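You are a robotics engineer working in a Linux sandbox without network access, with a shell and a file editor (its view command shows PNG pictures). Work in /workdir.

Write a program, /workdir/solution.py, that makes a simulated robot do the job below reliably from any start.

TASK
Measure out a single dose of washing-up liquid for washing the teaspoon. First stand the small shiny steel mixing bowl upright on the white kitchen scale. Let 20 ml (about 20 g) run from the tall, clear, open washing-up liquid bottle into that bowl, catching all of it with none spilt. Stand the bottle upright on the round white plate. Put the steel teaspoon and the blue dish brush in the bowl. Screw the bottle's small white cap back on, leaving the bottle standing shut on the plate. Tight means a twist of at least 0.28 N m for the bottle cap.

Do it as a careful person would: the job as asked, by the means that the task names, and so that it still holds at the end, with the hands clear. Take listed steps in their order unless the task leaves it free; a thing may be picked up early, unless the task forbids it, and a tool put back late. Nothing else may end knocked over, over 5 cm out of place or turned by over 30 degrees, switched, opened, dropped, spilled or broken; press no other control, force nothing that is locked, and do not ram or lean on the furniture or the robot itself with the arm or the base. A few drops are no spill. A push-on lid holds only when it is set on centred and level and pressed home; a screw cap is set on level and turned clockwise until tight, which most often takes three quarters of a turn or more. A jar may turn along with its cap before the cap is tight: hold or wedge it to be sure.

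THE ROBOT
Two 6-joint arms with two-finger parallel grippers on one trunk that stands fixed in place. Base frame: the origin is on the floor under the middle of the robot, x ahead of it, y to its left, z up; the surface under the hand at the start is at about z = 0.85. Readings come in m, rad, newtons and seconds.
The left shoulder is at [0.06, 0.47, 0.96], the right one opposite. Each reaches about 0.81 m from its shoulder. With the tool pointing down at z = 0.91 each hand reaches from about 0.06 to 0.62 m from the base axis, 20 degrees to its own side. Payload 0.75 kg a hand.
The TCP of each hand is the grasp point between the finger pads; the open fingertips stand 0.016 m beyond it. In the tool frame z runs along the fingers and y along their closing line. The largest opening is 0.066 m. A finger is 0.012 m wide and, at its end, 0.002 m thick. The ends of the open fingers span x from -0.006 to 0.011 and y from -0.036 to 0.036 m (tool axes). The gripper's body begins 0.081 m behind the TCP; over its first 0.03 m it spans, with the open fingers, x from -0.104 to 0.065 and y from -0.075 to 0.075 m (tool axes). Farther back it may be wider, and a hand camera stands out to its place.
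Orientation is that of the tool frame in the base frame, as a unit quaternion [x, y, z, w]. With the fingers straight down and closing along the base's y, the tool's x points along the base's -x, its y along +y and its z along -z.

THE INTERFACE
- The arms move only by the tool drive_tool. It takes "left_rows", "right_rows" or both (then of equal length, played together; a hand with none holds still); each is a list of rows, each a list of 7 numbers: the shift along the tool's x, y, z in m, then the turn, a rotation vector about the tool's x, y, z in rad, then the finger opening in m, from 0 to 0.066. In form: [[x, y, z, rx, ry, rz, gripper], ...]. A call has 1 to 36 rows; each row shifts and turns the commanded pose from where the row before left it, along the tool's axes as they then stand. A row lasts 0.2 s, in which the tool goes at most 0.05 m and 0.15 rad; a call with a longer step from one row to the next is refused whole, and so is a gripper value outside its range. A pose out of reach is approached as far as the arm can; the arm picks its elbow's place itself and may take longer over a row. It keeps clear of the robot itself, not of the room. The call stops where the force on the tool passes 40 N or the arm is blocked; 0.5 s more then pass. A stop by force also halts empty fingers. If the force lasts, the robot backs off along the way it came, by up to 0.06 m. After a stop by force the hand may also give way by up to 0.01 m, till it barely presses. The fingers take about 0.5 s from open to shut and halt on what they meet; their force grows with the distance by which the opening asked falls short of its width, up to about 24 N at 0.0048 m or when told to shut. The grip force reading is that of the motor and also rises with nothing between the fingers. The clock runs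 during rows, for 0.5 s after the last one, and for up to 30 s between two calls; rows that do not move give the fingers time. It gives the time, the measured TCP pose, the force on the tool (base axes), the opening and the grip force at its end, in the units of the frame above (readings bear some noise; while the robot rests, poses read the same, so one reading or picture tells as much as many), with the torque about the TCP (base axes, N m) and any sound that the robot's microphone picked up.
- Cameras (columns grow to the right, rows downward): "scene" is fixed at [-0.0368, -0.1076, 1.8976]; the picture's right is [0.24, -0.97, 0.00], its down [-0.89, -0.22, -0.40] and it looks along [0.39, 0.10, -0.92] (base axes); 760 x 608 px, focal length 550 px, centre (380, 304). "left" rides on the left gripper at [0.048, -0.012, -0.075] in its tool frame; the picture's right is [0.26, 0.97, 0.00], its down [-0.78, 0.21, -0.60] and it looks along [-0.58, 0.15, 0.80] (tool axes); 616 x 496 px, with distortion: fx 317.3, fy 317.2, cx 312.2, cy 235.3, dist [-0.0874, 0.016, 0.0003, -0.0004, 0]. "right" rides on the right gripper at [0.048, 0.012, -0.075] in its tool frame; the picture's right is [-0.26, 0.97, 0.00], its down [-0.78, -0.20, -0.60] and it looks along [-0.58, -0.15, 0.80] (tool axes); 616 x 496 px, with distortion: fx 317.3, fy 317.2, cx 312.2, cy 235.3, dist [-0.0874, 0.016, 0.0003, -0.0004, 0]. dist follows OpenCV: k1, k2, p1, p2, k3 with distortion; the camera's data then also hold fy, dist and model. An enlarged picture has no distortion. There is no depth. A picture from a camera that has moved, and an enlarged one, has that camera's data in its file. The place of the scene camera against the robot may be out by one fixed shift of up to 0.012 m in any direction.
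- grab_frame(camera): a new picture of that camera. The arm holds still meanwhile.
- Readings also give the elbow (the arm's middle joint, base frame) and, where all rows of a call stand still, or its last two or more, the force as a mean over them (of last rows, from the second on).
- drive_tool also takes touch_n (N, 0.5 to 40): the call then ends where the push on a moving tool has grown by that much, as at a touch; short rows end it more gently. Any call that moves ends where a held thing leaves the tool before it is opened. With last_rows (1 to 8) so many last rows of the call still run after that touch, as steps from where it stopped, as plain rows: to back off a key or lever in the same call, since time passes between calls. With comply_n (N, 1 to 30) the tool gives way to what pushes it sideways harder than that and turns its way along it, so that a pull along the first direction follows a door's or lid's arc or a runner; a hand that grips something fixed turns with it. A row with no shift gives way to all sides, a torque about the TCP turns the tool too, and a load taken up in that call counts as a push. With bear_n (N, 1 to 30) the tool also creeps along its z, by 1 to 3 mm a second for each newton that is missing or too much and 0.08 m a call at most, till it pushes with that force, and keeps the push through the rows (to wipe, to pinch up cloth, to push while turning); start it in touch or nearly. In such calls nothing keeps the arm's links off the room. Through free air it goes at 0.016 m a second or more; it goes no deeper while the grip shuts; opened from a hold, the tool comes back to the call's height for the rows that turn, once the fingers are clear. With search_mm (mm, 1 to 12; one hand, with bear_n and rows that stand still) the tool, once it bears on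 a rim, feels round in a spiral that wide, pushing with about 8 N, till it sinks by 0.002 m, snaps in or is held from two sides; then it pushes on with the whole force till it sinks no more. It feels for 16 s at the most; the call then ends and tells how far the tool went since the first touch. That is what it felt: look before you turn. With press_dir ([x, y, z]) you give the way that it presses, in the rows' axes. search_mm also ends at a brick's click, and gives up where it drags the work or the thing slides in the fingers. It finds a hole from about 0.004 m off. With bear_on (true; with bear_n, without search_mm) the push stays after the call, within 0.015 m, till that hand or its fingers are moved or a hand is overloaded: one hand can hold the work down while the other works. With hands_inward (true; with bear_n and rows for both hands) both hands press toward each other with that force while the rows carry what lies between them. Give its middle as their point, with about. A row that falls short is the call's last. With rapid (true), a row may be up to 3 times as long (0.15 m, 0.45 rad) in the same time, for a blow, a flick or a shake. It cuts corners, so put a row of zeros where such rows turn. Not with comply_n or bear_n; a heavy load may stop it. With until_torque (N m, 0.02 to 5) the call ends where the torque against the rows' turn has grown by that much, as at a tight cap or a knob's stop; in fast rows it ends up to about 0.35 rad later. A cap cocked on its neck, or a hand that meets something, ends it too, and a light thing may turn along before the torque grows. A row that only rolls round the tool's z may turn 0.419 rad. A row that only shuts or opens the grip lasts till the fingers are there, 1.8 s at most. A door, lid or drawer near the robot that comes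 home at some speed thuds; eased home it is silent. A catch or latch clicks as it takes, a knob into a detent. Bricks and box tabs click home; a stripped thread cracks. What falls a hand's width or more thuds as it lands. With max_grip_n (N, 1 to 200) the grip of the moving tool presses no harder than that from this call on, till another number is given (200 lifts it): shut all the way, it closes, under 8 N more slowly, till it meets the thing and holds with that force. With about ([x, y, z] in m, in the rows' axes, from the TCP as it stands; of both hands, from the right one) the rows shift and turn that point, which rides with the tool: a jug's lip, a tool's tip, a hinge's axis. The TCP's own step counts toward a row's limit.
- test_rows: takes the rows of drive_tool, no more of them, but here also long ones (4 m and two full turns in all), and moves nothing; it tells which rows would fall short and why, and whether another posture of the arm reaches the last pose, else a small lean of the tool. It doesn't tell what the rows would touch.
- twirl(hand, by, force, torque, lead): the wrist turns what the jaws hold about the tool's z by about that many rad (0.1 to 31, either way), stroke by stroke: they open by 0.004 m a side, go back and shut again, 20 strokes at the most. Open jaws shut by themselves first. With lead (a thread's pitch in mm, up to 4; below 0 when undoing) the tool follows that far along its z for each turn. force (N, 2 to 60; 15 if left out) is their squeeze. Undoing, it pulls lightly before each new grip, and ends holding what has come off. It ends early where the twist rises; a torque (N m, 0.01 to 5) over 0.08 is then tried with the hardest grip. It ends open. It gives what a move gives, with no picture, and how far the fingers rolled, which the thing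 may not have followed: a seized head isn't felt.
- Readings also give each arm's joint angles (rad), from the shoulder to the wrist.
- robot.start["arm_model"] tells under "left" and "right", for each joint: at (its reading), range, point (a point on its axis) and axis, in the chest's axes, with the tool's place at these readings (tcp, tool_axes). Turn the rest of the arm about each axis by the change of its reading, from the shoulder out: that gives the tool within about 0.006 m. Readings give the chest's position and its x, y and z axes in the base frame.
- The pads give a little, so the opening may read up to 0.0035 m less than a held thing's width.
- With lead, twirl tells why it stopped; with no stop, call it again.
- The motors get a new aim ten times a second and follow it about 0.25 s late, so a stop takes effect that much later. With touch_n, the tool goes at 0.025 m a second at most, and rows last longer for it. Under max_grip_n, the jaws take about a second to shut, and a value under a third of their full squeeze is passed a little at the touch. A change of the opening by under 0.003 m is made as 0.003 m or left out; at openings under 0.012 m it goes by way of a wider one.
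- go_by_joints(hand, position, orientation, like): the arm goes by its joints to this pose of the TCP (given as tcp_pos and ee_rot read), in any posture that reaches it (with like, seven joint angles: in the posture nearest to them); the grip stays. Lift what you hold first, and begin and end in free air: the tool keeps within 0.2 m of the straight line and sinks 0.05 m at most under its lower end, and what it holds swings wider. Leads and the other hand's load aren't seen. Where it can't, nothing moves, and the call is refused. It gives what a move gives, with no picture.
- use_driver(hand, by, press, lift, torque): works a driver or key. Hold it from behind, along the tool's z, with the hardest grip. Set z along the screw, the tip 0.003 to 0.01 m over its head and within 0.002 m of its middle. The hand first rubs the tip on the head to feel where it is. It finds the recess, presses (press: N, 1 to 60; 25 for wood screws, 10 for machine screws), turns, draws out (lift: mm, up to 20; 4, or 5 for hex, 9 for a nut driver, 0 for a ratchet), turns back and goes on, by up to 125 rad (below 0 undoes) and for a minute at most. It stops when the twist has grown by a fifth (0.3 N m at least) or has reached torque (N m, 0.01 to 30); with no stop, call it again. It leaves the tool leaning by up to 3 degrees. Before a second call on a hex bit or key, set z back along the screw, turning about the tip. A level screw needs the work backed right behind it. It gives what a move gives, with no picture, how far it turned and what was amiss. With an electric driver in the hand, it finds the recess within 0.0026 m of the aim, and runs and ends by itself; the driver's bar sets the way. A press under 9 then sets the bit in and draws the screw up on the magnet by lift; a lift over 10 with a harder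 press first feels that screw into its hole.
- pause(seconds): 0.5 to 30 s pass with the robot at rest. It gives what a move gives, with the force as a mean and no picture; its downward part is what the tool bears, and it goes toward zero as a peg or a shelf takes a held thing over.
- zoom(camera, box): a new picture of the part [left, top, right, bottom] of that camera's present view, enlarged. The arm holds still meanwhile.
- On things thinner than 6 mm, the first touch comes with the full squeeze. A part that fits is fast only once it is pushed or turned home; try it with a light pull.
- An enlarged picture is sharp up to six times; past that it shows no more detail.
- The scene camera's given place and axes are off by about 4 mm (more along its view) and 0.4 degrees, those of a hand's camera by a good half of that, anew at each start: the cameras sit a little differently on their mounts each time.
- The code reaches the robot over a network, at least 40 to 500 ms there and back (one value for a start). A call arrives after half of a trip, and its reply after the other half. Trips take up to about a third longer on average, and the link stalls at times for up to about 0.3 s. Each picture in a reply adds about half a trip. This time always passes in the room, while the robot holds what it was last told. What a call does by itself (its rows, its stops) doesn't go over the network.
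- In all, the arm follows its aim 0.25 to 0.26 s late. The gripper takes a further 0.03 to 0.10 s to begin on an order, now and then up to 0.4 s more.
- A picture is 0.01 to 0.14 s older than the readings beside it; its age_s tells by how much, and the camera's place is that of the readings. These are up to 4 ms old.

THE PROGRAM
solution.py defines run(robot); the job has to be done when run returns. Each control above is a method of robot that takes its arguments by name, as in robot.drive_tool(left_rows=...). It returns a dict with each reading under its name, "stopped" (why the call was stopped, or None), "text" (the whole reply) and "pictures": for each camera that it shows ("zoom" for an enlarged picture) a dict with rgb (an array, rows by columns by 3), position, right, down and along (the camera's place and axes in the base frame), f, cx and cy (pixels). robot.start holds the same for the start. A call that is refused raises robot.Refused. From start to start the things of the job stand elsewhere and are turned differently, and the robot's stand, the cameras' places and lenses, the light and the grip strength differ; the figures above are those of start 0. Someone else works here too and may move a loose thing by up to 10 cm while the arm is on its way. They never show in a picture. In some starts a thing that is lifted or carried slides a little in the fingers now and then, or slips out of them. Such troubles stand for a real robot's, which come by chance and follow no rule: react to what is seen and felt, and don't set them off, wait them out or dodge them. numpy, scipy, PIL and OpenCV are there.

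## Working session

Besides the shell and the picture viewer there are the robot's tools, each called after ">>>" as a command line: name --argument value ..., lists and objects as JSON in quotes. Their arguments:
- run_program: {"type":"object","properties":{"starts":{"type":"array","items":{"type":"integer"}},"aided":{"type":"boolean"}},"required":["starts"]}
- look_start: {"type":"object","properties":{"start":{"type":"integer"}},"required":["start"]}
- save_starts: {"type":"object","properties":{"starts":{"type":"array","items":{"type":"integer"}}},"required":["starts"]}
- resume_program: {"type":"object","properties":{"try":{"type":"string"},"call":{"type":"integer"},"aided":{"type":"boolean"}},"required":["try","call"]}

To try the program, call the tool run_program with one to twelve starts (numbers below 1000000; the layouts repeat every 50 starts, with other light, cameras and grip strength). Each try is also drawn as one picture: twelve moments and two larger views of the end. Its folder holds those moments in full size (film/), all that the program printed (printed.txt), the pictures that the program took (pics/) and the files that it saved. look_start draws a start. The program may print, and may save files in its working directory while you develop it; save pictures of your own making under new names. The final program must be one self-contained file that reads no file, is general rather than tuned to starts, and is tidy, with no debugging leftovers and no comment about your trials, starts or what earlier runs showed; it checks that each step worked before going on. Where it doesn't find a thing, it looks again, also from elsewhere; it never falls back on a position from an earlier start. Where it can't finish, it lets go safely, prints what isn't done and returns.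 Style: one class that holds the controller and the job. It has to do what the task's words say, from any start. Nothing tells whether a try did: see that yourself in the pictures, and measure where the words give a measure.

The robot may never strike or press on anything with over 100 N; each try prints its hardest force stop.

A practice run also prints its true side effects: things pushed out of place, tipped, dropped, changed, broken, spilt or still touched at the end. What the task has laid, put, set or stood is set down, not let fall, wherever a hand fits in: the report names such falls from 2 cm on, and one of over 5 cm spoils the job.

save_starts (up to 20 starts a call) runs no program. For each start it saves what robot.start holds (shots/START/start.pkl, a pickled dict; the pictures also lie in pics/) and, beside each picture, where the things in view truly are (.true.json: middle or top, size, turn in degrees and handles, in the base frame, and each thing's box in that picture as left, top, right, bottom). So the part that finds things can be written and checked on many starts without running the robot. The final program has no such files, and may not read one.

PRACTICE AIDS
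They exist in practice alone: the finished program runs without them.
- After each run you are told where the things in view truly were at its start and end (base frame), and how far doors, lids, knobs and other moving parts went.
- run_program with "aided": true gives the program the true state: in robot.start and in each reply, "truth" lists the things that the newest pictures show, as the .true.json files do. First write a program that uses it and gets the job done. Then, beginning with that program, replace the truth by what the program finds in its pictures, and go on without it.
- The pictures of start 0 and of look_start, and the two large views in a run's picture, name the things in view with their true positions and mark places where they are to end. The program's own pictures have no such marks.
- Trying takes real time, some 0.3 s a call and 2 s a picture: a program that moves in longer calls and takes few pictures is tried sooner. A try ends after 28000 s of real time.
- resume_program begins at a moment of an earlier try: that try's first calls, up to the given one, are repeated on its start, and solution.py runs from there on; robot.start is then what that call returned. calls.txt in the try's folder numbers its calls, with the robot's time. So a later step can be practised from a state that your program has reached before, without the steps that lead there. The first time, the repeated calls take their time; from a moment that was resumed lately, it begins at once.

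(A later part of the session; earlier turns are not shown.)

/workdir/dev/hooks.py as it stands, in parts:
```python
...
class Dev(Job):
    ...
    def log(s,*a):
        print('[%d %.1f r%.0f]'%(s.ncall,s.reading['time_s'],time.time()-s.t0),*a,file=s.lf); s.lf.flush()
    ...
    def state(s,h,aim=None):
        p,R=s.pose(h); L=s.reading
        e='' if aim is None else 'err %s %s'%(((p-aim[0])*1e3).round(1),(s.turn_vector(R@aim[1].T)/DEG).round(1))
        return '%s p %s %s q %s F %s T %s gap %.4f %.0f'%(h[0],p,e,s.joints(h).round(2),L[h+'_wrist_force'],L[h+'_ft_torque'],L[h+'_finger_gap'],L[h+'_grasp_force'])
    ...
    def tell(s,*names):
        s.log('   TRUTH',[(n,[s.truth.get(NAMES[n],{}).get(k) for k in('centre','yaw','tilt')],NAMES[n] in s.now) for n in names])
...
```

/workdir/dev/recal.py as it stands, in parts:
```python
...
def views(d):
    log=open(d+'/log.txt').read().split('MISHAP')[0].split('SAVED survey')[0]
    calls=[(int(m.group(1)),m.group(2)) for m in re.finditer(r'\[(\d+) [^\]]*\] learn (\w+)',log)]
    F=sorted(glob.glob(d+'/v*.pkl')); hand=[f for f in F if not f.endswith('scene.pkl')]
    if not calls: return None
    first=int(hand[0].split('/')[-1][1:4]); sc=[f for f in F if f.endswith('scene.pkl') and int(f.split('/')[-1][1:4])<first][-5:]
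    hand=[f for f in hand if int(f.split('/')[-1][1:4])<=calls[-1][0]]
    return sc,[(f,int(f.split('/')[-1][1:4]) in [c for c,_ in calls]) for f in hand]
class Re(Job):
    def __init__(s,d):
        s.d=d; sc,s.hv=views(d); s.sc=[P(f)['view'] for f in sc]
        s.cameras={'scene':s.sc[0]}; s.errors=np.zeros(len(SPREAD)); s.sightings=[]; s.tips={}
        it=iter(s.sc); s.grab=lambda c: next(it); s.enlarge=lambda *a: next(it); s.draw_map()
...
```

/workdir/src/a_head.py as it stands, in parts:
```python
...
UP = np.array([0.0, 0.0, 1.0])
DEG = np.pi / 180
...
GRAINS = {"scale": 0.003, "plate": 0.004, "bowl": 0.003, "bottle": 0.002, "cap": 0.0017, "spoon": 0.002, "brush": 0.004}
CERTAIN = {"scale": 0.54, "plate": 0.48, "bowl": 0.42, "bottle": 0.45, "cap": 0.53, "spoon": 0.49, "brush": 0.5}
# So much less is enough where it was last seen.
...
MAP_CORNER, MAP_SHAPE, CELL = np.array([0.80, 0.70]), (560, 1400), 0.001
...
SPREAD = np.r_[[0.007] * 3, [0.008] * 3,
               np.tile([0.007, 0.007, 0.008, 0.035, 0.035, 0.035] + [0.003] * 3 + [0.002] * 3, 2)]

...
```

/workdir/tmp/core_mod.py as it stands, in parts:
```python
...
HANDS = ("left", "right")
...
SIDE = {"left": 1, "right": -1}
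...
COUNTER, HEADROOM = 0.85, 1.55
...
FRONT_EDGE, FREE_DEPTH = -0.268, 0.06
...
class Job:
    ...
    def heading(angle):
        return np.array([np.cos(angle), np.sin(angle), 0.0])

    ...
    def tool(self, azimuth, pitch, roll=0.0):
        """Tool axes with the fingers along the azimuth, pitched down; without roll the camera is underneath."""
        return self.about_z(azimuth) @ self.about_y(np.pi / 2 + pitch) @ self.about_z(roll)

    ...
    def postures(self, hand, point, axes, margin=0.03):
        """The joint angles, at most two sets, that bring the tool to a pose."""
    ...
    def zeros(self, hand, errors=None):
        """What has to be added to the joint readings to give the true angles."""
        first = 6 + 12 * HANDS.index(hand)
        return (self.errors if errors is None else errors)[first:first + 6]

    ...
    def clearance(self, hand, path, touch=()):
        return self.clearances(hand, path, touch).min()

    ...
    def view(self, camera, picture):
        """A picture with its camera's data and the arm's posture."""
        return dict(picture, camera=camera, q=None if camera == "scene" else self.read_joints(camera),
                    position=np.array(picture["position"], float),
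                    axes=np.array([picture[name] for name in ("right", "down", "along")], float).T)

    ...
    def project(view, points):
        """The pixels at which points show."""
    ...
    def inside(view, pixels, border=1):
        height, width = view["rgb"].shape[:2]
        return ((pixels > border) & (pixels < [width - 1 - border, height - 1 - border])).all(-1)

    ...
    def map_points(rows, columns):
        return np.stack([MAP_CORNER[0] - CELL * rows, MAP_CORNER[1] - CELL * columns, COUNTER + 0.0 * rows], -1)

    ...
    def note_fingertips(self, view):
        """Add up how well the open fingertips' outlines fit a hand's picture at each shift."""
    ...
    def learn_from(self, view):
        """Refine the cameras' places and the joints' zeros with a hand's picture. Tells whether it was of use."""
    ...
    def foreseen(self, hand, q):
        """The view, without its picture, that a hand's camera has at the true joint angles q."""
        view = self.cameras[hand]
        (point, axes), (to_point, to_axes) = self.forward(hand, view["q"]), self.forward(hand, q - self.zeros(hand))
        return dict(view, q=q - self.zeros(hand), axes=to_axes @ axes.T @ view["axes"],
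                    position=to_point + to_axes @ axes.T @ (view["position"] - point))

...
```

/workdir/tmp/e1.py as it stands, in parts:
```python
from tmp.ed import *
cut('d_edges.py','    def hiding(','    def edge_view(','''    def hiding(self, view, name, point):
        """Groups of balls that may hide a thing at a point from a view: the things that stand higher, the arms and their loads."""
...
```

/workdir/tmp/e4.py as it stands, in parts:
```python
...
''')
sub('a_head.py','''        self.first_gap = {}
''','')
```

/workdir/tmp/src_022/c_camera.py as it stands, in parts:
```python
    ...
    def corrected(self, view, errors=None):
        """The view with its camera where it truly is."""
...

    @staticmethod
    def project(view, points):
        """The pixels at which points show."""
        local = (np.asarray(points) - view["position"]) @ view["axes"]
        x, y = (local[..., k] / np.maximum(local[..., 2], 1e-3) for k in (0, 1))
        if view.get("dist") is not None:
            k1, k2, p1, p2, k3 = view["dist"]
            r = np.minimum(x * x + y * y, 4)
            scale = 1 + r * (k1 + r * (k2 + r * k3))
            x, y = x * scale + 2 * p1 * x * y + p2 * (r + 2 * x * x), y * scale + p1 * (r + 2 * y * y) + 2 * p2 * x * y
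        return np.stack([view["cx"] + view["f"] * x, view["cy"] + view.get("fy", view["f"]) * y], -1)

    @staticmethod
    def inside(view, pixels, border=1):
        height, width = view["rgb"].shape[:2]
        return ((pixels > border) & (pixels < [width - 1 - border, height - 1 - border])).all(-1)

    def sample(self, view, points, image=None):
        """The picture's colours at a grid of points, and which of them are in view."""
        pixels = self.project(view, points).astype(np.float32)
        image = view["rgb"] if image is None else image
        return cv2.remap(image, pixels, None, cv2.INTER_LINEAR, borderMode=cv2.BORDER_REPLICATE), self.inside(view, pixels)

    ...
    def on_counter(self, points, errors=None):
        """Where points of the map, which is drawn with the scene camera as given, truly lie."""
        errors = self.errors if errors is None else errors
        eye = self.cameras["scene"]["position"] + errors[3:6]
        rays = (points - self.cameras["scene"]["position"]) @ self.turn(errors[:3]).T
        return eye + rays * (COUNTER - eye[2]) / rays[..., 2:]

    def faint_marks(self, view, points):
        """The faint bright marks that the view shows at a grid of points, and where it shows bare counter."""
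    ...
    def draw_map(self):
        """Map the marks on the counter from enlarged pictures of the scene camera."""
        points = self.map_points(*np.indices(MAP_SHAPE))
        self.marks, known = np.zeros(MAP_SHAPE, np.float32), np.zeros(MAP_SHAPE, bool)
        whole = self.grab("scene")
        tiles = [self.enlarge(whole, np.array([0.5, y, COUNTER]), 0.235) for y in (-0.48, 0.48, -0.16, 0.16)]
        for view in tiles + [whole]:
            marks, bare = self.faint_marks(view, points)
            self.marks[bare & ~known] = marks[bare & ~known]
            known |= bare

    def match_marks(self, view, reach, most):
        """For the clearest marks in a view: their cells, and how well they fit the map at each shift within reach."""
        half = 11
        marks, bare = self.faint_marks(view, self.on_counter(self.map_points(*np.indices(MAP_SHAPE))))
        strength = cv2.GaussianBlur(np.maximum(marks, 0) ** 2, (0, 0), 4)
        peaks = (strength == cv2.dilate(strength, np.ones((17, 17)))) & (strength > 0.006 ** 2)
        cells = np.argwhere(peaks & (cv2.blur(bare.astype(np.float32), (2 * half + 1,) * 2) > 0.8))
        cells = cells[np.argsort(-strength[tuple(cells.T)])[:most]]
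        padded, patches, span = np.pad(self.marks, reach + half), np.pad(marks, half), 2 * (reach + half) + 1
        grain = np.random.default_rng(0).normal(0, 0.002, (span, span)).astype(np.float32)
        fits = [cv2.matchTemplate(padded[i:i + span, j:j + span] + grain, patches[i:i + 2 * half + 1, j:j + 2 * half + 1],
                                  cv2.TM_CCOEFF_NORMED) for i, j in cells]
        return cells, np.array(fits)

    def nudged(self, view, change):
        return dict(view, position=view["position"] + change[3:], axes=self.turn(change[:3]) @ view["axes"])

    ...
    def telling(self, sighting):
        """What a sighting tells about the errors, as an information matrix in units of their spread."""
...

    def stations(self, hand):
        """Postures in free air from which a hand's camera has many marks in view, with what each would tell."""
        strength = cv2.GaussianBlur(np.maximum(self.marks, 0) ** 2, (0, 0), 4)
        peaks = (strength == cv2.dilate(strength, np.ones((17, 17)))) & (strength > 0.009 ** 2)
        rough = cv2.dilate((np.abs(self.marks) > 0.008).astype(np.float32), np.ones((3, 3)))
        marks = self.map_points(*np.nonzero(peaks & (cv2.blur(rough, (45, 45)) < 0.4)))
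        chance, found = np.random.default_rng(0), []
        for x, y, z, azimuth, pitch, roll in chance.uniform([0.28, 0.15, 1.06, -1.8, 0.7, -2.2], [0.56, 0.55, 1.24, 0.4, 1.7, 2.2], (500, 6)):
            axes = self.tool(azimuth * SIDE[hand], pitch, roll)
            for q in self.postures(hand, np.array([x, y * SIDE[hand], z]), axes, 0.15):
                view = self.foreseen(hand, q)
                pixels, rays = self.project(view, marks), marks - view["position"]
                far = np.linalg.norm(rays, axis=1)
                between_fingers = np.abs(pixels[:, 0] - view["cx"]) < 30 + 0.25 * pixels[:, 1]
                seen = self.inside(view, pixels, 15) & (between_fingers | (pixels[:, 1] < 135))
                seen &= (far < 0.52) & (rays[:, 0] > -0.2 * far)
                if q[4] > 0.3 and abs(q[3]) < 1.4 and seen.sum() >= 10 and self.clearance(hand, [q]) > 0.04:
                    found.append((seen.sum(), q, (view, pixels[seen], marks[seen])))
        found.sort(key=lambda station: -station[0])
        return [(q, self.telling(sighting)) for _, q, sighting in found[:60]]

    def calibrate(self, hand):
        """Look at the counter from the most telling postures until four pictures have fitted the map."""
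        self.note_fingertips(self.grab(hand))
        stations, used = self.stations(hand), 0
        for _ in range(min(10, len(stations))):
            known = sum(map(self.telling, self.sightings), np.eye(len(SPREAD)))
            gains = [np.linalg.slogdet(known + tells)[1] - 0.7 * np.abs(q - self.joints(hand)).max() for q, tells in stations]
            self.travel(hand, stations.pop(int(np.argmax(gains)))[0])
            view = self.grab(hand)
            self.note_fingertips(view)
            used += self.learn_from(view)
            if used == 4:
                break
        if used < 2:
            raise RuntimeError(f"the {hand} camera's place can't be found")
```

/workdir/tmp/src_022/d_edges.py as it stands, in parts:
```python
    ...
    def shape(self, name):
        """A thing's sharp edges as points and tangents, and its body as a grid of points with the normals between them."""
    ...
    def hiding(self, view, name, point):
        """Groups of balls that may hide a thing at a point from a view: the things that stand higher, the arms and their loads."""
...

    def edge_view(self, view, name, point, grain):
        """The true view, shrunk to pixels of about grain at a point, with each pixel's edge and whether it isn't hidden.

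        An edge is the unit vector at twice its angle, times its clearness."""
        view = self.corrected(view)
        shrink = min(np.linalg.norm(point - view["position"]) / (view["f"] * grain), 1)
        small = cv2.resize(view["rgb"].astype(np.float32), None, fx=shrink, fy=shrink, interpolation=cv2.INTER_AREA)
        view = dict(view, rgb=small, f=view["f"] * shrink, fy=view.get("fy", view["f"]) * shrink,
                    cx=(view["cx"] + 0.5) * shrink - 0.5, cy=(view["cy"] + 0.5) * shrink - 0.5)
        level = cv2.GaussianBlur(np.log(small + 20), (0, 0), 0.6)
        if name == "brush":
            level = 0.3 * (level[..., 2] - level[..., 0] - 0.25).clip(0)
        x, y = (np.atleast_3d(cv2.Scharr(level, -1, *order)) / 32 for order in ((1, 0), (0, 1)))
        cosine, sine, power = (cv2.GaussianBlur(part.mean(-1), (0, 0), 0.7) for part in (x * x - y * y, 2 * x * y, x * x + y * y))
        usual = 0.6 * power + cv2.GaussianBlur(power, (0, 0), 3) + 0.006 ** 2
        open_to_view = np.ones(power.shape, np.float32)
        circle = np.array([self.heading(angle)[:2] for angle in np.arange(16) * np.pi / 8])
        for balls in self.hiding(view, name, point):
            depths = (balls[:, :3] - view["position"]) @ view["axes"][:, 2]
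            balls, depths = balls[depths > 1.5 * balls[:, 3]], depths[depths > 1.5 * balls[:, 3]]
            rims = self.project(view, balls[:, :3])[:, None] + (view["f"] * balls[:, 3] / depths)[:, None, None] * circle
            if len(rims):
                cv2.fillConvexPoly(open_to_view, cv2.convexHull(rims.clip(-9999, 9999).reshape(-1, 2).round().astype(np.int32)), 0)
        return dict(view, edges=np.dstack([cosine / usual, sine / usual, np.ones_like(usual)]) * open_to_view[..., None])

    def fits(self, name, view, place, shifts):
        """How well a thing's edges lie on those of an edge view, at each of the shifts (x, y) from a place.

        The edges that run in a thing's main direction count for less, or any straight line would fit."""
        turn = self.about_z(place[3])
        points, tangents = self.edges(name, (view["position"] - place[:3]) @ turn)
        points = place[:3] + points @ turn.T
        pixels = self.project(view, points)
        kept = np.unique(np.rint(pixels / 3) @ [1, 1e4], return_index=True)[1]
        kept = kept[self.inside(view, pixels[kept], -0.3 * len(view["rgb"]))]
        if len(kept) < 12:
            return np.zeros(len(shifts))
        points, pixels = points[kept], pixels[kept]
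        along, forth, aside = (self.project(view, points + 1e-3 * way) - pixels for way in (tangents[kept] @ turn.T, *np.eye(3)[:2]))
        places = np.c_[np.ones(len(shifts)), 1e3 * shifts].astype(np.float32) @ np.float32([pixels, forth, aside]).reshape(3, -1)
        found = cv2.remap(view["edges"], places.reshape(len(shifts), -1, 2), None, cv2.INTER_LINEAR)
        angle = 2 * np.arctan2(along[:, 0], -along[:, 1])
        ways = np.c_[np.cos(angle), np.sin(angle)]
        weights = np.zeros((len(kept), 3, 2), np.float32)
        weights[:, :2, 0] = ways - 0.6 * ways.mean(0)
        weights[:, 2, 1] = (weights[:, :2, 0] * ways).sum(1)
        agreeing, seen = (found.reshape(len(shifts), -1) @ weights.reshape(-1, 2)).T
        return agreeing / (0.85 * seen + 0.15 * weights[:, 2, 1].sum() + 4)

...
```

View /workdir/tmp/m.png

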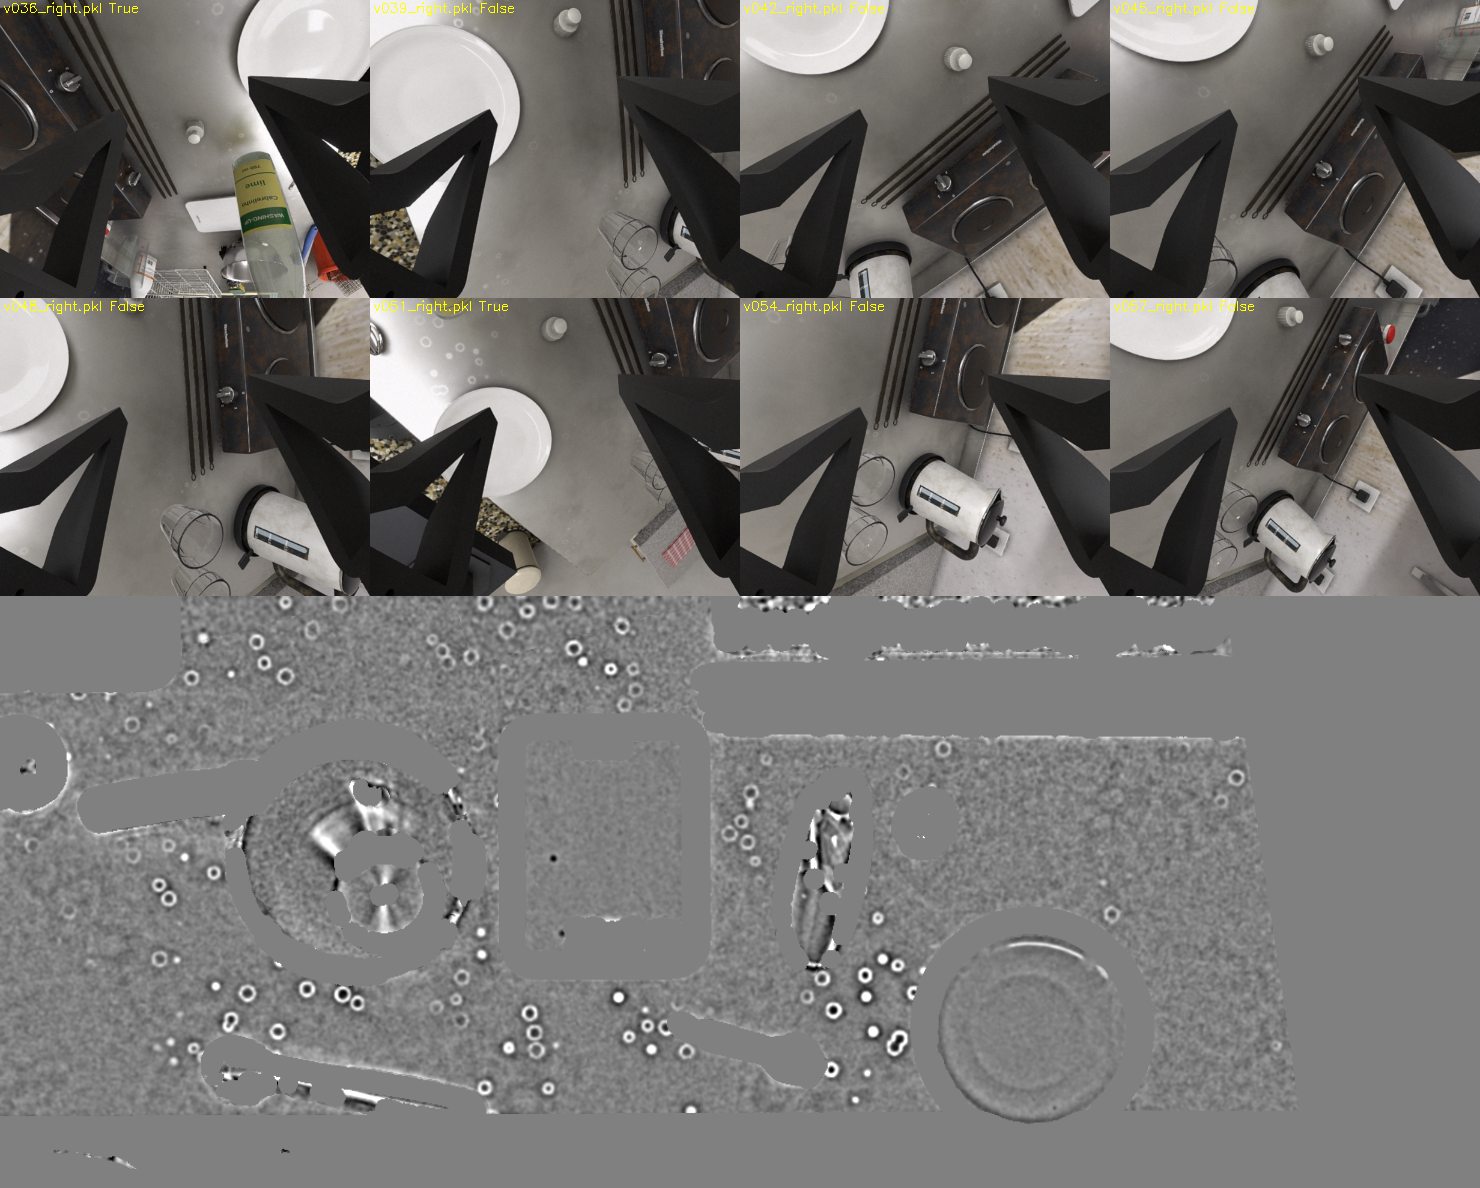

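```bash
cd /workdir && cat > tmp/w3.py <<'EOF'
from dev.recal import *
def old(s):
    strength = cv2.GaussianBlur(np.maximum(s.marks, 0) ** 2, (0, 0), 4)
    peaks = (strength == cv2.dilate(strength, np.ones((17, 17)))) & (strength > 0.009 ** 2)
    rough = cv2.dilate((np.abs(s.marks) > 0.008).astype(np.float32), np.ones((3, 3)))
    return s.map_points(*np.nonzero(peaks & (cv2.blur(rough, (45, 45)) < 0.4)))
def new(s,th=0.009,bare=0.9):
    strength = cv2.GaussianBlur(np.maximum(s.marks, 0) ** 2, (0, 0), 4)
    peaks = (strength == cv2.dilate(strength, np.ones((17, 17)))) & (strength > th ** 2)
    peaks&= cv2.blur(np.float32(s.marks != 0), (23, 23)) > bare
    m=s.map_points(*np.nonzero(peaks))
    eye=s.cameras['scene']['position']
    for n in ('scale','bowl','plate','bottle'):
        p=np.array(s.obstacles[n]); sh=eye+(p[:,[0,1,3]]-eye)*(COUNTER-eye[2])/(p[:,3:]-eye[2])
        for c in (p[:,:2],sh[:,:2]):
            m=m[(np.linalg.norm(m[:,None,:2]-c,axis=2)-p[:,2]).min(1)>0.012]
    return m[(m[:,0]<s.found['scale'][0]+0.17)&(m[:,0]>s.found['scale'][0]+FRONT_EDGE)]
def count(s,view,marks):
    pixels, rays = s.project(view, marks), marks - view["position"]
    far = np.linalg.norm(rays, axis=1)
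    between_fingers = np.abs(pixels[:, 0] - view["cx"]) < 30 + 0.25 * pixels[:, 1]
    seen = s.inside(view, pixels, 15) & (between_fingers | (pixels[:, 1] < 135))
    seen &= (far < 0.52) & (rays[:, 0] > -0.2 * far)
    return seen.sum()
def one(d):
    if views(d) is None: return []
    s=Re(d); D=P(s.hv[0][0]); s.obstacles=D['obstacles']; s.found=D['found']; M=[old(s),new(s),new(s,0.012),new(s,0.015)]; out=[]
    for f,learn in s.hv:
        v=P(f)['view']; s.note_fingertips(v)
        if learn:
            s.learn_from(v); out.append([len(s.last[0]) if s.last else 0]+[count(s,v,m) for m in M])
    pickle.dump((s.marks,s.obstacles,s.found,s.cameras,[P(f)['view']|{'rgb':None} for f,l in s.hv if l],out),open('tmp/cal_%s.pkl'%d.split('/')[-1],'wb'))
    return out
if __name__=='__main__':
    from multiprocessing import Pool
    with Pool(2) as p: R=np.array(sum(p.map(one,sorted(glob.glob('/workdir/runs/02[123]*'))),[]))
    for k in range(1,5): print(k,'corr %.2f'%np.corrcoef(R[:,0],R[:,k])[0,1],'fail',np.sort(R[R[:,0]==0,k]),'ok pct',np.percentile(R[R[:,0]>0,k],[0,10,25,50,75]))
EOF
./py tmp/w3.py
```

```text
1 corr 0.26 fail [ 8 11 12 13 13 14 14 14 14 15 15 15 16 16 16 17 17 18 18 18 18 18 19 19 20 20 20 21 21 21 21 21 22 22 22 22 23 23 24 24 26 26 27 27 27 27 27 32 32 36 37] ok pct [ 5. 13. 17. 22. 26.]
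2 corr 0.62 fail [ 0  1  1  2  2  2  2  2  3  3  3  3  3  3  3  3  3  4  4  5  5  5  6  6  6  7  7  7  7  7  8  9  9  9 10 10 11 11 11 12 12 13 13 14 17 17 18 19 19 20 24] ok pct [ 2.  8. 12. 16. 20.]
3 corr 0.63 fail [ 0  1  1  1  1  1  1  1  1  1  1  2  2  2  2  3  3  3  3  3  3  4  4  4  4  4  4  4  4  5  5  5  5  5  6  7  8  8  8  8  9 10 10 10 13 13 15 15 15 16 19] ok pct [ 2.  6. 10. 13. 17.]
4 corr 0.59 fail [ 0  0  0  0  0  0  0  1  1  1  1  1  1  1  1  1  1  1  2  2  2  2  3  3  3  3  3  3  4  4  4  4  4  4  4  5  5  5  6  7  7  8  9 10 12 12 12 12 13 14 17] ok pct [ 1.  4.  8. 10. 14.]
```

```bash
cd /workdir && cat > tmp/w4.py <<'EOF'
from tmp.w3 import *
def stations(s,hand,marks,lo,hi,n):
    chance, found = np.random.default_rng(0), []
    for x, y, z, azimuth, pitch, roll in chance.uniform(lo,hi, (n, 6)):
        axes = s.tool(azimuth * SIDE[hand], pitch, roll)
        for q in s.postures(hand, np.array([x, y * SIDE[hand], z]), axes, 0.15):
            if q[4] > 0.3 and abs(q[3]) < 1.4:
                c=count(s,s.foreseen(hand, q),marks)
                if c>=5 and s.clearance(hand, [q]) > 0.04: found.append(c)
    return np.sort(found)[::-1]
def one(f):
    name=f[8:-4]; marks,obst,found,cams,vs,out=P(f); s,_=state(sorted(glob.glob('runs/%s/v*_left.pkl'%name))[0]); s.marks=marks; s.cameras=dict(cams)
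    for h in HANDS:
        v=[v for v in vs if v['camera']==h][0]; s.cameras[h]=dict(v,rgb=np.zeros((496,616,3),np.uint8))
    m=new(s,0.011); r='%s %d'%(name,len(m)); t=time.time()
    for h in HANDS:
        for lo,hi,n in (([0.28, 0.15, 1.06, -1.8, 0.7, -2.2], [0.56, 0.55, 1.24, 0.4, 1.7, 2.2],500),([0.22, 0.0, 1.04, -1.8, 0.6, -2.2], [0.56, 0.55, 1.26, 0.4, 1.7, 2.2],2000)):
            c=stations(s,h,m,lo,hi,n); r+=' | %s %s'%(h[0],[int(c[k]) if len(c)>k else 0 for k in (0,9,29,59)])
    return r+' %.0fs'%(time.time()-t)
from multiprocessing import Pool
with Pool(2) as p:
    for r in p.imap(one,sorted(glob.glob('tmp/cal_*.pkl'))): print(r)
EOF
./py tmp/w4.py
```

```text
021_start0 72 | l [24, 19, 17, 14] | l [27, 23, 20, 18] | r [21, 16, 14, 11] | r [25, 20, 18, 16] 1s
021_start1 86 | l [25, 23, 18, 16] | l [34, 29, 25, 22] | r [34, 27, 24, 21] | r [32, 29, 27, 25] 2s
021_start13 80 | l [23, 18, 16, 14] | l [32, 27, 22, 19] | r [28, 26, 22, 19] | r [29, 27, 25, 23] 1s
021_start18 91 | l [25, 20, 18, 16] | l [37, 28, 24, 21] | r [34, 29, 26, 23] | r [37, 33, 31, 28] 2s
021_start19 57 | l [23, 16, 15, 12] | l [27, 21, 18, 16] | r [21, 19, 15, 13] | r [25, 20, 19, 17] 1s
021_start25 64 | l [24, 20, 17, 14] | l [27, 23, 20, 18] | r [22, 20, 19, 17] | r [27, 22, 21, 19] 1s
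021_start28 76 | l [24, 19, 16, 13] | l [24, 21, 20, 18] | r [22, 19, 17, 15] | r [25, 22, 20, 18] 1s
021_start32 86 | l [28, 22, 20, 18] | l [29, 26, 23, 22] | r [24, 20, 16, 13] | r [28, 25, 23, 20] 1s
021_start67 67 | l [26, 20, 17, 15] | l [29, 23, 21, 18] | r [16, 11, 9, 7] | r [19, 16, 13, 11] 1s
021_start8 55 | l [26, 18, 15, 13] | l [26, 22, 19, 17] | r [13, 11, 9, 8] | r [19, 15, 13, 11] 1s
022_start10 82 | l [29, 24, 22, 19] | l [31, 28, 24, 23] | r [23, 17, 16, 14] | r [22, 18, 17, 16] 1s
022_start11 76 | l [27, 20, 17, 15] | l [30, 23, 20, 18] | r [19, 16, 13, 11] | r [22, 19, 16, 15] 1s
022_start16 68 | l [20, 18, 16, 14] | l [26, 22, 20, 18] | r [23, 17, 15, 12] | r [24, 20, 18, 16] 1s
022_start24 70 | l [27, 21, 18, 16] | l [28, 23, 21, 19] | r [18, 14, 12, 11] | r [21, 18, 15, 14] 2s
022_start25 64 | l [24, 20, 17, 14] | l [29, 24, 20, 18] | r [22, 20, 19, 17] | r [27, 22, 21, 19] 1s
022_start3 82 | l [26, 21, 19, 16] | l [32, 27, 23, 21] | r [32, 26, 22, 18] | r [32, 29, 26, 24] 2s
022_start34 82 | l [25, 22, 19, 17] | l [28, 25, 23, 21] | r [26, 24, 18, 16] | r [29, 24, 22, 20] 2s
022_start36 67 | l [23, 18, 17, 14] | l [26, 22, 19, 17] | r [22, 17, 14, 12] | r [24, 21, 19, 17] 1s
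022_start68 92 | l [26, 21, 19, 16] | l [33, 29, 24, 22] | r [33, 27, 24, 21] | r [33, 31, 28, 25] 2s
022_start7 55 | l [17, 16, 14, 13] | l [21, 18, 17, 15] | r [16, 14, 11, 10] | r [18, 14, 13, 12] 1s
022_start78 64 | l [28, 20, 17, 13] | l [27, 23, 20, 18] | r [22, 16, 14, 12] | r [21, 18, 15, 14] 1s
022_start8 56 | l [26, 18, 16, 14] | l [26, 22, 19, 17] | r [13, 11, 9, 8] | r [19, 15, 13, 11] 1s
023_start12 66 | l [24, 20, 17, 15] | l [28, 23, 21, 19] | r [24, 20, 16, 12] | r [27, 24, 22, 19] 1s
023_start14 73 | l [25, 22, 18, 16] | l [29, 25, 22, 20] | r [22, 20, 17, 14] | r [29, 23, 21, 20] 1s
023_start15 69 | l [21, 17, 15, 12] | l [30, 23, 20, 18] | r [25, 19, 16, 13] | r [27, 24, 21, 18] 1s
023_start2 82 | l [32, 23, 19, 16] | l [30, 26, 22, 21] | r [19, 17, 14, 12] | r [21, 19, 17, 15] 1s
023_start20 83 | l [27, 23, 21, 18] | l [31, 26, 23, 22] | r [25, 19, 15, 12] | r [28, 25, 21, 19] 1s
023_start21 63 | l [19, 17, 16, 13] | l [22, 19, 17, 16] | r [16, 13, 11, 10] | r [18, 15, 13, 12] 1s
023_start24 68 | l [25, 20, 17, 15] | l [27, 22, 20, 19] | r [18, 14, 12, 11] | r [21, 18, 15, 14] 1s
023_start36 66 | l [23, 18, 17, 14] | l [26, 21, 19, 18] | r [22, 17, 14, 12] | r [24, 21, 19, 17] 1s
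023_start4 79 | l [29, 22, 18, 16] | l [37, 27, 24, 21] | r [26, 22, 19, 15] | r [29, 25, 23, 21] 1s
023_start5 56 | l [21, 19, 16, 13] | l [24, 22, 19, 17] | r [20, 15, 11, 9] | r [25, 19, 17, 15] 1s
023_start9 73 | l [29, 22, 18, 16] | l [33, 27, 24, 22] | r [27, 22, 17, 13] | r [34, 26, 24, 22] 1s
```

```bash
cd /workdir && cp -r src tmp/src_023 && cat > tmp/e5.py <<'EOF'
from tmp.ed import *
cut('d_edges.py','    def edge_view(self','    def fits(self','''    def unhidden(self, view, name, point):
        """For each pixel of a true view: 1 if a thing at a point could show in it, else 0."""
        mask = np.ones(view["rgb"].shape[:2], np.float32)
        circle = np.array([self.heading(angle)[:2] for angle in np.arange(16) * np.pi / 8])
        for balls in self.hiding(view, name, point):
            depths = (balls[:, :3] - view["position"]) @ view["axes"][:, 2]
            balls, depths = balls[depths > 1.5 * balls[:, 3]], depths[depths > 1.5 * balls[:, 3]]
            rims = self.project(view, balls[:, :3])[:, None] + (view["f"] * balls[:, 3] / depths)[:, None, None] * circle
            if len(rims):
                cv2.fillConvexPoly(mask, cv2.convexHull(rims.clip(-9999, 9999).reshape(-1, 2).round().astype(np.int32)), 0)
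        return mask

    def edge_view(self, view, name, point, grain):
        """The true view, shrunk to pixels of about grain at a point, with each pixel's edge and whether it isn't hidden.

        An edge is the unit vector at twice its angle, times its clearness."""
        view = self.corrected(view)
        shrink = min(np.linalg.norm(point - view["position"]) / (view["f"] * grain), 1)
        small = cv2.resize(view["rgb"].astype(np.float32), None, fx=shrink, fy=shrink, interpolation=cv2.INTER_AREA)
        view = dict(view, rgb=small, f=view["f"] * shrink, fy=view.get("fy", view["f"]) * shrink,
                    cx=(view["cx"] + 0.5) * shrink - 0.5, cy=(view["cy"] + 0.5) * shrink - 0.5)
        level = cv2.GaussianBlur(np.log(small + 20), (0, 0), 0.6)
        if name == "brush":
            level = 0.3 * (level[..., 2] - level[..., 0] - 0.25).clip(0)
        x, y = (np.atleast_3d(cv2.Scharr(level, -1, *order)) / 32 for order in ((1, 0), (0, 1)))
        cosine, sine, power = (cv2.GaussianBlur(part.mean(-1), (0, 0), 0.7) for part in (x * x - y * y, 2 * x * y, x * x + y * y))
        usual = 0.6 * power + cv2.GaussianBlur(power, (0, 0), 3) + 0.006 ** 2
        edges = np.dstack([cosine / usual, sine / usual, np.ones_like(usual)])
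        return dict(view, edges=edges * self.unhidden(view, name, point)[..., None])

''')
sub('c_camera.py','''            marks, bare = self.faint_marks(view, points)
            self.marks[bare & ~known]''','''            marks, bare = self.faint_marks(view, points)
            bare &= self.sample(view, points, self.unhidden(self.corrected(view), "counter", COUNTER * UP))[0] > 0.5
            self.marks[bare & ~known]''')
cut('c_camera.py','    def match_marks(self','    def nudged(self','''    @staticmethod
    def clear_marks(marks, least, share):
        """The cells of a map's marks, the clearest first, that have at least a share of bare counter around them."""
        strength = cv2.GaussianBlur(np.maximum(marks, 0) ** 2, (0, 0), 4)
        peaks = (strength == cv2.dilate(strength, np.ones((17, 17)))) & (strength > least ** 2)
        cells = np.argwhere(peaks & (cv2.blur(np.float32(marks != 0), (23, 23)) > share))
        return cells[np.argsort(-strength[tuple(cells.T)])]

    def match_marks(self, view, reach, most):
        """For the clearest marks in a view: their cells, and how well they fit the map at each shift within reach."""
        marks, _ = self.faint_marks(view, self.on_counter(self.map_points(*np.indices(MAP_SHAPE))))
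        cells, half = self.clear_marks(marks, 0.006, 0.8)[:most], 11
        padded, patches, span = np.pad(self.marks, reach + half), np.pad(marks, half), 2 * (reach + half) + 1
        grain = np.random.default_rng(0).normal(0, 0.002, (span, span)).astype(np.float32)
        fits = [cv2.matchTemplate(padded[i:i + span, j:j + span] + grain, patches[i:i + 2 * half + 1, j:j + 2 * half + 1],
                                  cv2.TM_CCOEFF_NORMED) for i, j in cells]
        return cells, np.array(fits)

''')
cut('c_camera.py','    def stations(self','    def calibrate(self','''    def stations(self, hand):
        """Postures in free air from which a hand's camera has many marks in view, with what each would tell."""
        marks, found = self.map_points(*self.clear_marks(self.marks, 0.011, 0.9).T), []
        draws = np.random.default_rng(0).uniform([0.24, 0.05, 1.05, -1.8, 0.7, -2.2], [0.56, 0.55, 1.25, 0.4, 1.7, 2.2], (1500, 6))
        for x, y, z, azimuth, pitch, roll in draws:
            for q in self.postures(hand, np.array([x, y * SIDE[hand], z]), self.tool(azimuth * SIDE[hand], pitch, roll), 0.15):
                view = self.foreseen(hand, q)
                pixels, rays = self.project(view, marks), marks - view["position"]
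                far = np.linalg.norm(rays, axis=1)
                between_fingers = np.abs(pixels[:, 0] - view["cx"]) < 30 + 0.25 * pixels[:, 1]
                seen = self.inside(view, pixels, 15) & (between_fingers | (pixels[:, 1] < 135))
                seen &= (far < 0.52) & (rays[:, 0] > -0.2 * far)
                if q[2] > 0.9 and abs(q[3]) < 1.4 and q[4] > 0.3 and seen.sum() > 5 and self.clearance(hand, [q]) > 0.04:
                    found.append((seen.sum(), q, (view, pixels[seen], marks[seen])))
        found.sort(key=lambda station: -station[0])
        return [(q, self.telling(sighting)) for _, q, sighting in found[:80]]

''')
sub('a_head.py','np.tile([0.007, 0.007, 0.008, 0.035, 0.035, 0.035]','np.tile([0.013, 0.006, 0.008, 0.042, 0.035, 0.038]')
sub('a_head.py','{"scale": 0.54,','{"scale": 0.4,')
EOF
./py tmp/e5.py && cat > tmp/e5b.py <<'EOF'
t=open('/workdir/dev/recal.py').read()
t=t.replace("s.cameras={'scene':s.sc[0]};","D=P(sc[0]); s.obstacles=D['obstacles']; s.found=D['found']; s.held={}; s.load=D['load']; s.grip=D['grip']; s.reading=D['reading']; s.cameras={'scene':s.sc[0]};")
open('/workdir/dev/recal.py','w').write(t)
EOF
python3 tmp/e5b.py && cat > tmp/w5.py <<'EOF'
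from tmp.w3 import *
def one(d):
    if views(d) is None: return [],''
    s=Re(d); M=[s.map_points(*s.clear_marks(s.marks,a,b).T) for a,b in ((0.011,0.9),(0.011,0.97),(0.013,0.9))]; out=[]; o=''
    for f,learn in s.hv:
        v=P(f)['view']; s.note_fingertips(v)
        if learn:
            r=s.learn_from(v); out.append([len(s.last[0]) if s.last else 0]+[count(s,v,m) for m in M]); o+=v['camera'][0]+('+' if r else '-' if s.last is None else '!')
    e=s.errors; t=P(sorted(glob.glob(d+'/v*.pkl'))[-1])['errors']
    return out,'%s %s L %s R %s max %.1f'%(d.split('/')[-1],o,(e[6:12]/DEG).round(1),(e[18:24]/DEG).round(1),np.abs(e/SPREAD).max())
if __name__=='__main__':
    from multiprocessing import Pool
    with Pool(2) as p: A=p.map(one,sorted(glob.glob('/workdir/runs/02[123]*')))
    R=np.array(sum([a[0] for a in A],[])); print('\n'.join(a[1] for a in A))
    for k in range(1,4): print(k,'corr %.2f'%np.corrcoef(R[:,0],R[:,k])[0,1],'fail',np.sort(R[R[:,0]==0,k]),'ok pct',np.percentile(R[R[:,0]>0,k],[0,10,25,50,75]))
EOF
./py tmp/w5.py
```

```text
021_start0 l+l+l+l+r+r+r+r-r-r+r+ L [ 1.3  0.5 -0.8 -4.3 -1.4  0.9] R [ 0.4  0.  -0.1 -1.  -2.  -0.5] max 1.8
021_start1 l+l+l+l+r+r+r+r- L [-0.6 -0.4  0.5 -0.1  0.3 -2.1] R [ 0.3 -0.2  0.2  1.3 -2.3 -1.9] max 1.9
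021_start13 l+l+l+l+r+r+r+r+ L [-0.3 -0.1  0.1 -0.6  0.5 -3.8] R [-1.   0.2 -0.7  4.3 -0.5 -0.6] max 1.8
021_start18 l+l+l+l+r+r+r+r+ L [-0.6  0.2 -0.3  3.3 -1.5 -2.1] R [ 0.  -0.1  0.2 -1.7 -0.   0.1] max 1.5
021_start19 l+l+l+l+r+r+r+r+ L [-0.3 -0.2 -0.2  2.9 -1.4 -0.6] R [ 0.9  0.1  0.3 -4.7  0.6 -2.5] max 2.0
021_start25 l-l+l-l+l+l-l+r+r-r+r-r+r+ L [-1.3 -0.  -0.   2.6  2.4  1.2] R [ 0.8 -0.1  0.5 -0.4 -2.2 -1.9] max 1.8
021_start28 l+l+l+l+r+r+r+r+r+ L [ 0.2 -0.1  0.3 -1.5  1.7 -1.5] R [ 0.5 -0.3  0.4 -0.7  0.9  1. ] max 1.2
021_start32 l+l+l-l+l+r+r-r+r+r+ L [-1.4  0.  -0.1  3.   0.4  0.5] R [ 0.1 -0.2  0.2 -0.  -0.9 -0.5] max 2.4
021_start67 l+l+l+l+r+r+r+r+ L [ 1.7  0.4 -0.5 -2.5 -2.3 -5.1] R [ 0.1  0.2 -0.2 -2.6  1.4 -2.5] max 2.4
021_start8 l+l+l+l+r+r+r+r+ L [-0.3 -0.4  0.7  0.6 -0.4  2.4] R [-0.3 -0.1  0.2  1.7 -0.9  1.6] max 1.5
022_start10 l+l+l+l+r+r+r+r+ L [-0.1 -0.1  0.4  0.1 -0.7 -3.1] R [-0.9 -0.3  0.4  3.  -0.8 -0.9] max 1.4
022_start11 l+l+l+l+r-r-r-r+r+r-r-r-r-r- L [-0.5  0.3 -0.5  1.6 -0.6 -0.7] R [-0.4  0.   0.   0.9 -1.5 -2.9] max 1.4
022_start16 l+l+l+l+r+r+r+r-r+r+ L [ 0.3  0.3 -0.3 -1.3  0.8  0.6] R [ 0.   0.1 -0.2  0.3  0.5  2.6] max 1.5
022_start24 l+l+l+l+r+r+r+r-r+ L [ 0.2 -0.   0.2  1.5  0.1  0.9] R [-1.4 -0.2  0.2  2.9  3.2 -0.7] max 2.1
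022_start25 l-l+l-l+l+l-l+r+r-r+r-r+r+ L [-1.3 -0.1  0.   2.5  2.4  1.2] R [ 0.8 -0.1  0.5 -0.4 -2.3 -1.9] max 1.8
022_start3 l+l+l+l+r+r+r+r+ L [ 1.3  0.3 -0.2 -4.8  1.3 -4.6] R [-0.8  0.  -0.8  3.   1.7 -1.8] max 2.1
022_start34 l+l+l+l+r+r+r+r+ L [ 1.1  0.1 -0.1 -2.9  0.5 -3.2] R [-0.7 -0.2  0.   1.9  0.9  4.2] max 1.9
022_start36 l+l+l+l+r+r-r+r+r+ L [-0.1 -0.1 -0.1  0.9  0.7 -2.2] R [ 0.8  0.   0.3 -3.3  0.9 -1.5] max 1.5
022_start68 l+l+l+l+r+r+r+r+ L [-0.7 -0.4  0.1  3.4 -1.5 -1.9] R [ 0.3  0.1  0.1 -1.8  0.   0.4] max 2.4
022_start7 l+l+l+l+r+r+r-r+r+ L [ 0.1 -0.3  0.4 -1.  -0.6 -0.6] R [-0.1  0.1 -0.   1.  -1.1  1.7] max 1.5
022_start78 l-l+l-l+l-l-l+r+r+r-r+r+ L [ 0.3 -0.4  0.7 -1.6  1.5 -1.6] R [ 0.4 -0.   0.2 -0.6  1.   1.1] max 1.5
022_start8 l+l+l+l+r+r+r+r+ L [-0.2 -0.4  0.6  0.6 -0.4  2.5] R [-0.3 -0.1  0.4  1.6 -1.   1.8] max 1.5
023_start12 l+l+l+l-r+r+r-r-r+r+ L [ 0.5  0.1 -0.3 -0.7 -1.1 -3.6] R [-1.1  0.3 -0.6  1.9  2.  -0.7] max 2.4
023_start14 l+l+l+l+r+r+r+r-r+r+r+r+r-r+ L [-2.4 -0.3  0.2  6.   0.8  0.4] R [ 0.5 -0.   0.3 -0.3 -1.   3.8] max 3.3
023_start15 l+l+l+l+r+r+r+r+ L [-0.3  0.  -0.  -0.2  2.6 -0. ] R [ 1.1 -0.1  0.  -2.2  1.   1.4] max 1.5
023_start2 l+l+l+l+r+r+r+r+ L [-1.1 -0.1  0.1  2.   1.3 -2. ] R [ 0.7 -0.4  0.4 -0.8 -0.3  0.8] max 2.5
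023_start20 l+l+l+l+r-r-r+r+r-r-r+ L [-0.8  0.3 -0.6  1.7 -0.4  3. ] R [ 0.9  0.3  0.  -2.1 -2.2  1.8] max 3.0
023_start21 l+l+l+l+r+r-r-r+r+r+r+ L [ 0.2 -0.1  0.3 -1.3 -2.6  2.9] R [-0.9 -0.3  0.3  3.1 -2.8  3.6] max 1.7
023_start24 l+l+l+l+r+r+r+r+ L [0.2 0.  0.1 1.5 0.2 0.9] R [-1.5 -0.1  0.1  2.9  3.2 -0.8] max 2.1
023_start36 l+l+l+l+r+r-r+r+r+ L [-0.1 -0.3  0.2  0.9  0.5 -2.1] R [ 0.8  0.1  0.2 -3.3  0.9 -1.5] max 1.5
023_start4 l+l+l+l+r+r+r+r+ L [-0.3  0.2 -0.2  1.4 -0.4 -1.7] R [-0.9  0.2 -0.4  2.   1.1 -1.3] max 2.5
023_start5 l+l+l+l+r+r-r-r-r-r+r-r-r-r- L [-0.5  0.2 -0.6  0.5  2.4  1.5] R [ 0.4 -0.1  0.2 -0.1 -0.8 -1.4] max 2.2

023_start9 l+l+l+l+r+r+r+r+ L [ 0.  -0.   0.1 -0.1 -0.6 -2.3] R [-1.5 -0.3  0.3  4.3 -1.1 -1.9] max 1.9
1 corr 0.68 fail [ 1  1  1  2  2  2  2  2  2  2  2  2  2  3  3  3  4  4  4  4  4  4  5  5  5  5  5  5  6  6  6  6  7  7  8  8  8  9  9  9 10 10 10 11 14 14 15 16 16 16 24 24] ok pct [ 2.    7.   10.75 15.   19.  ]
2 corr 0.71 fail [ 0  0  0  0  0  1  1  1  1  2  2  2  2  2  2  3  3  3  3  3  4  4  4  4  4  4  5  5  5  6  6  6  6  6  7  7  7  8  8  8  9  9  9 10 10 10 12 12 14 15 19 21] ok pct [ 1.  6. 10. 14. 18.]
3 corr 0.68 fail [ 1  1  1  1  1  1  1  2  2  2  2  2  2  2  2  2  2  3  3  3  3  3  3  3  4  4  4  4  4  4  5  5  5  5  6  7  7  8  8  8  8  8  9  9 11 12 13 13 14 14 19 20] ok pct [ 1.  5.  9. 13. 17.]
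```

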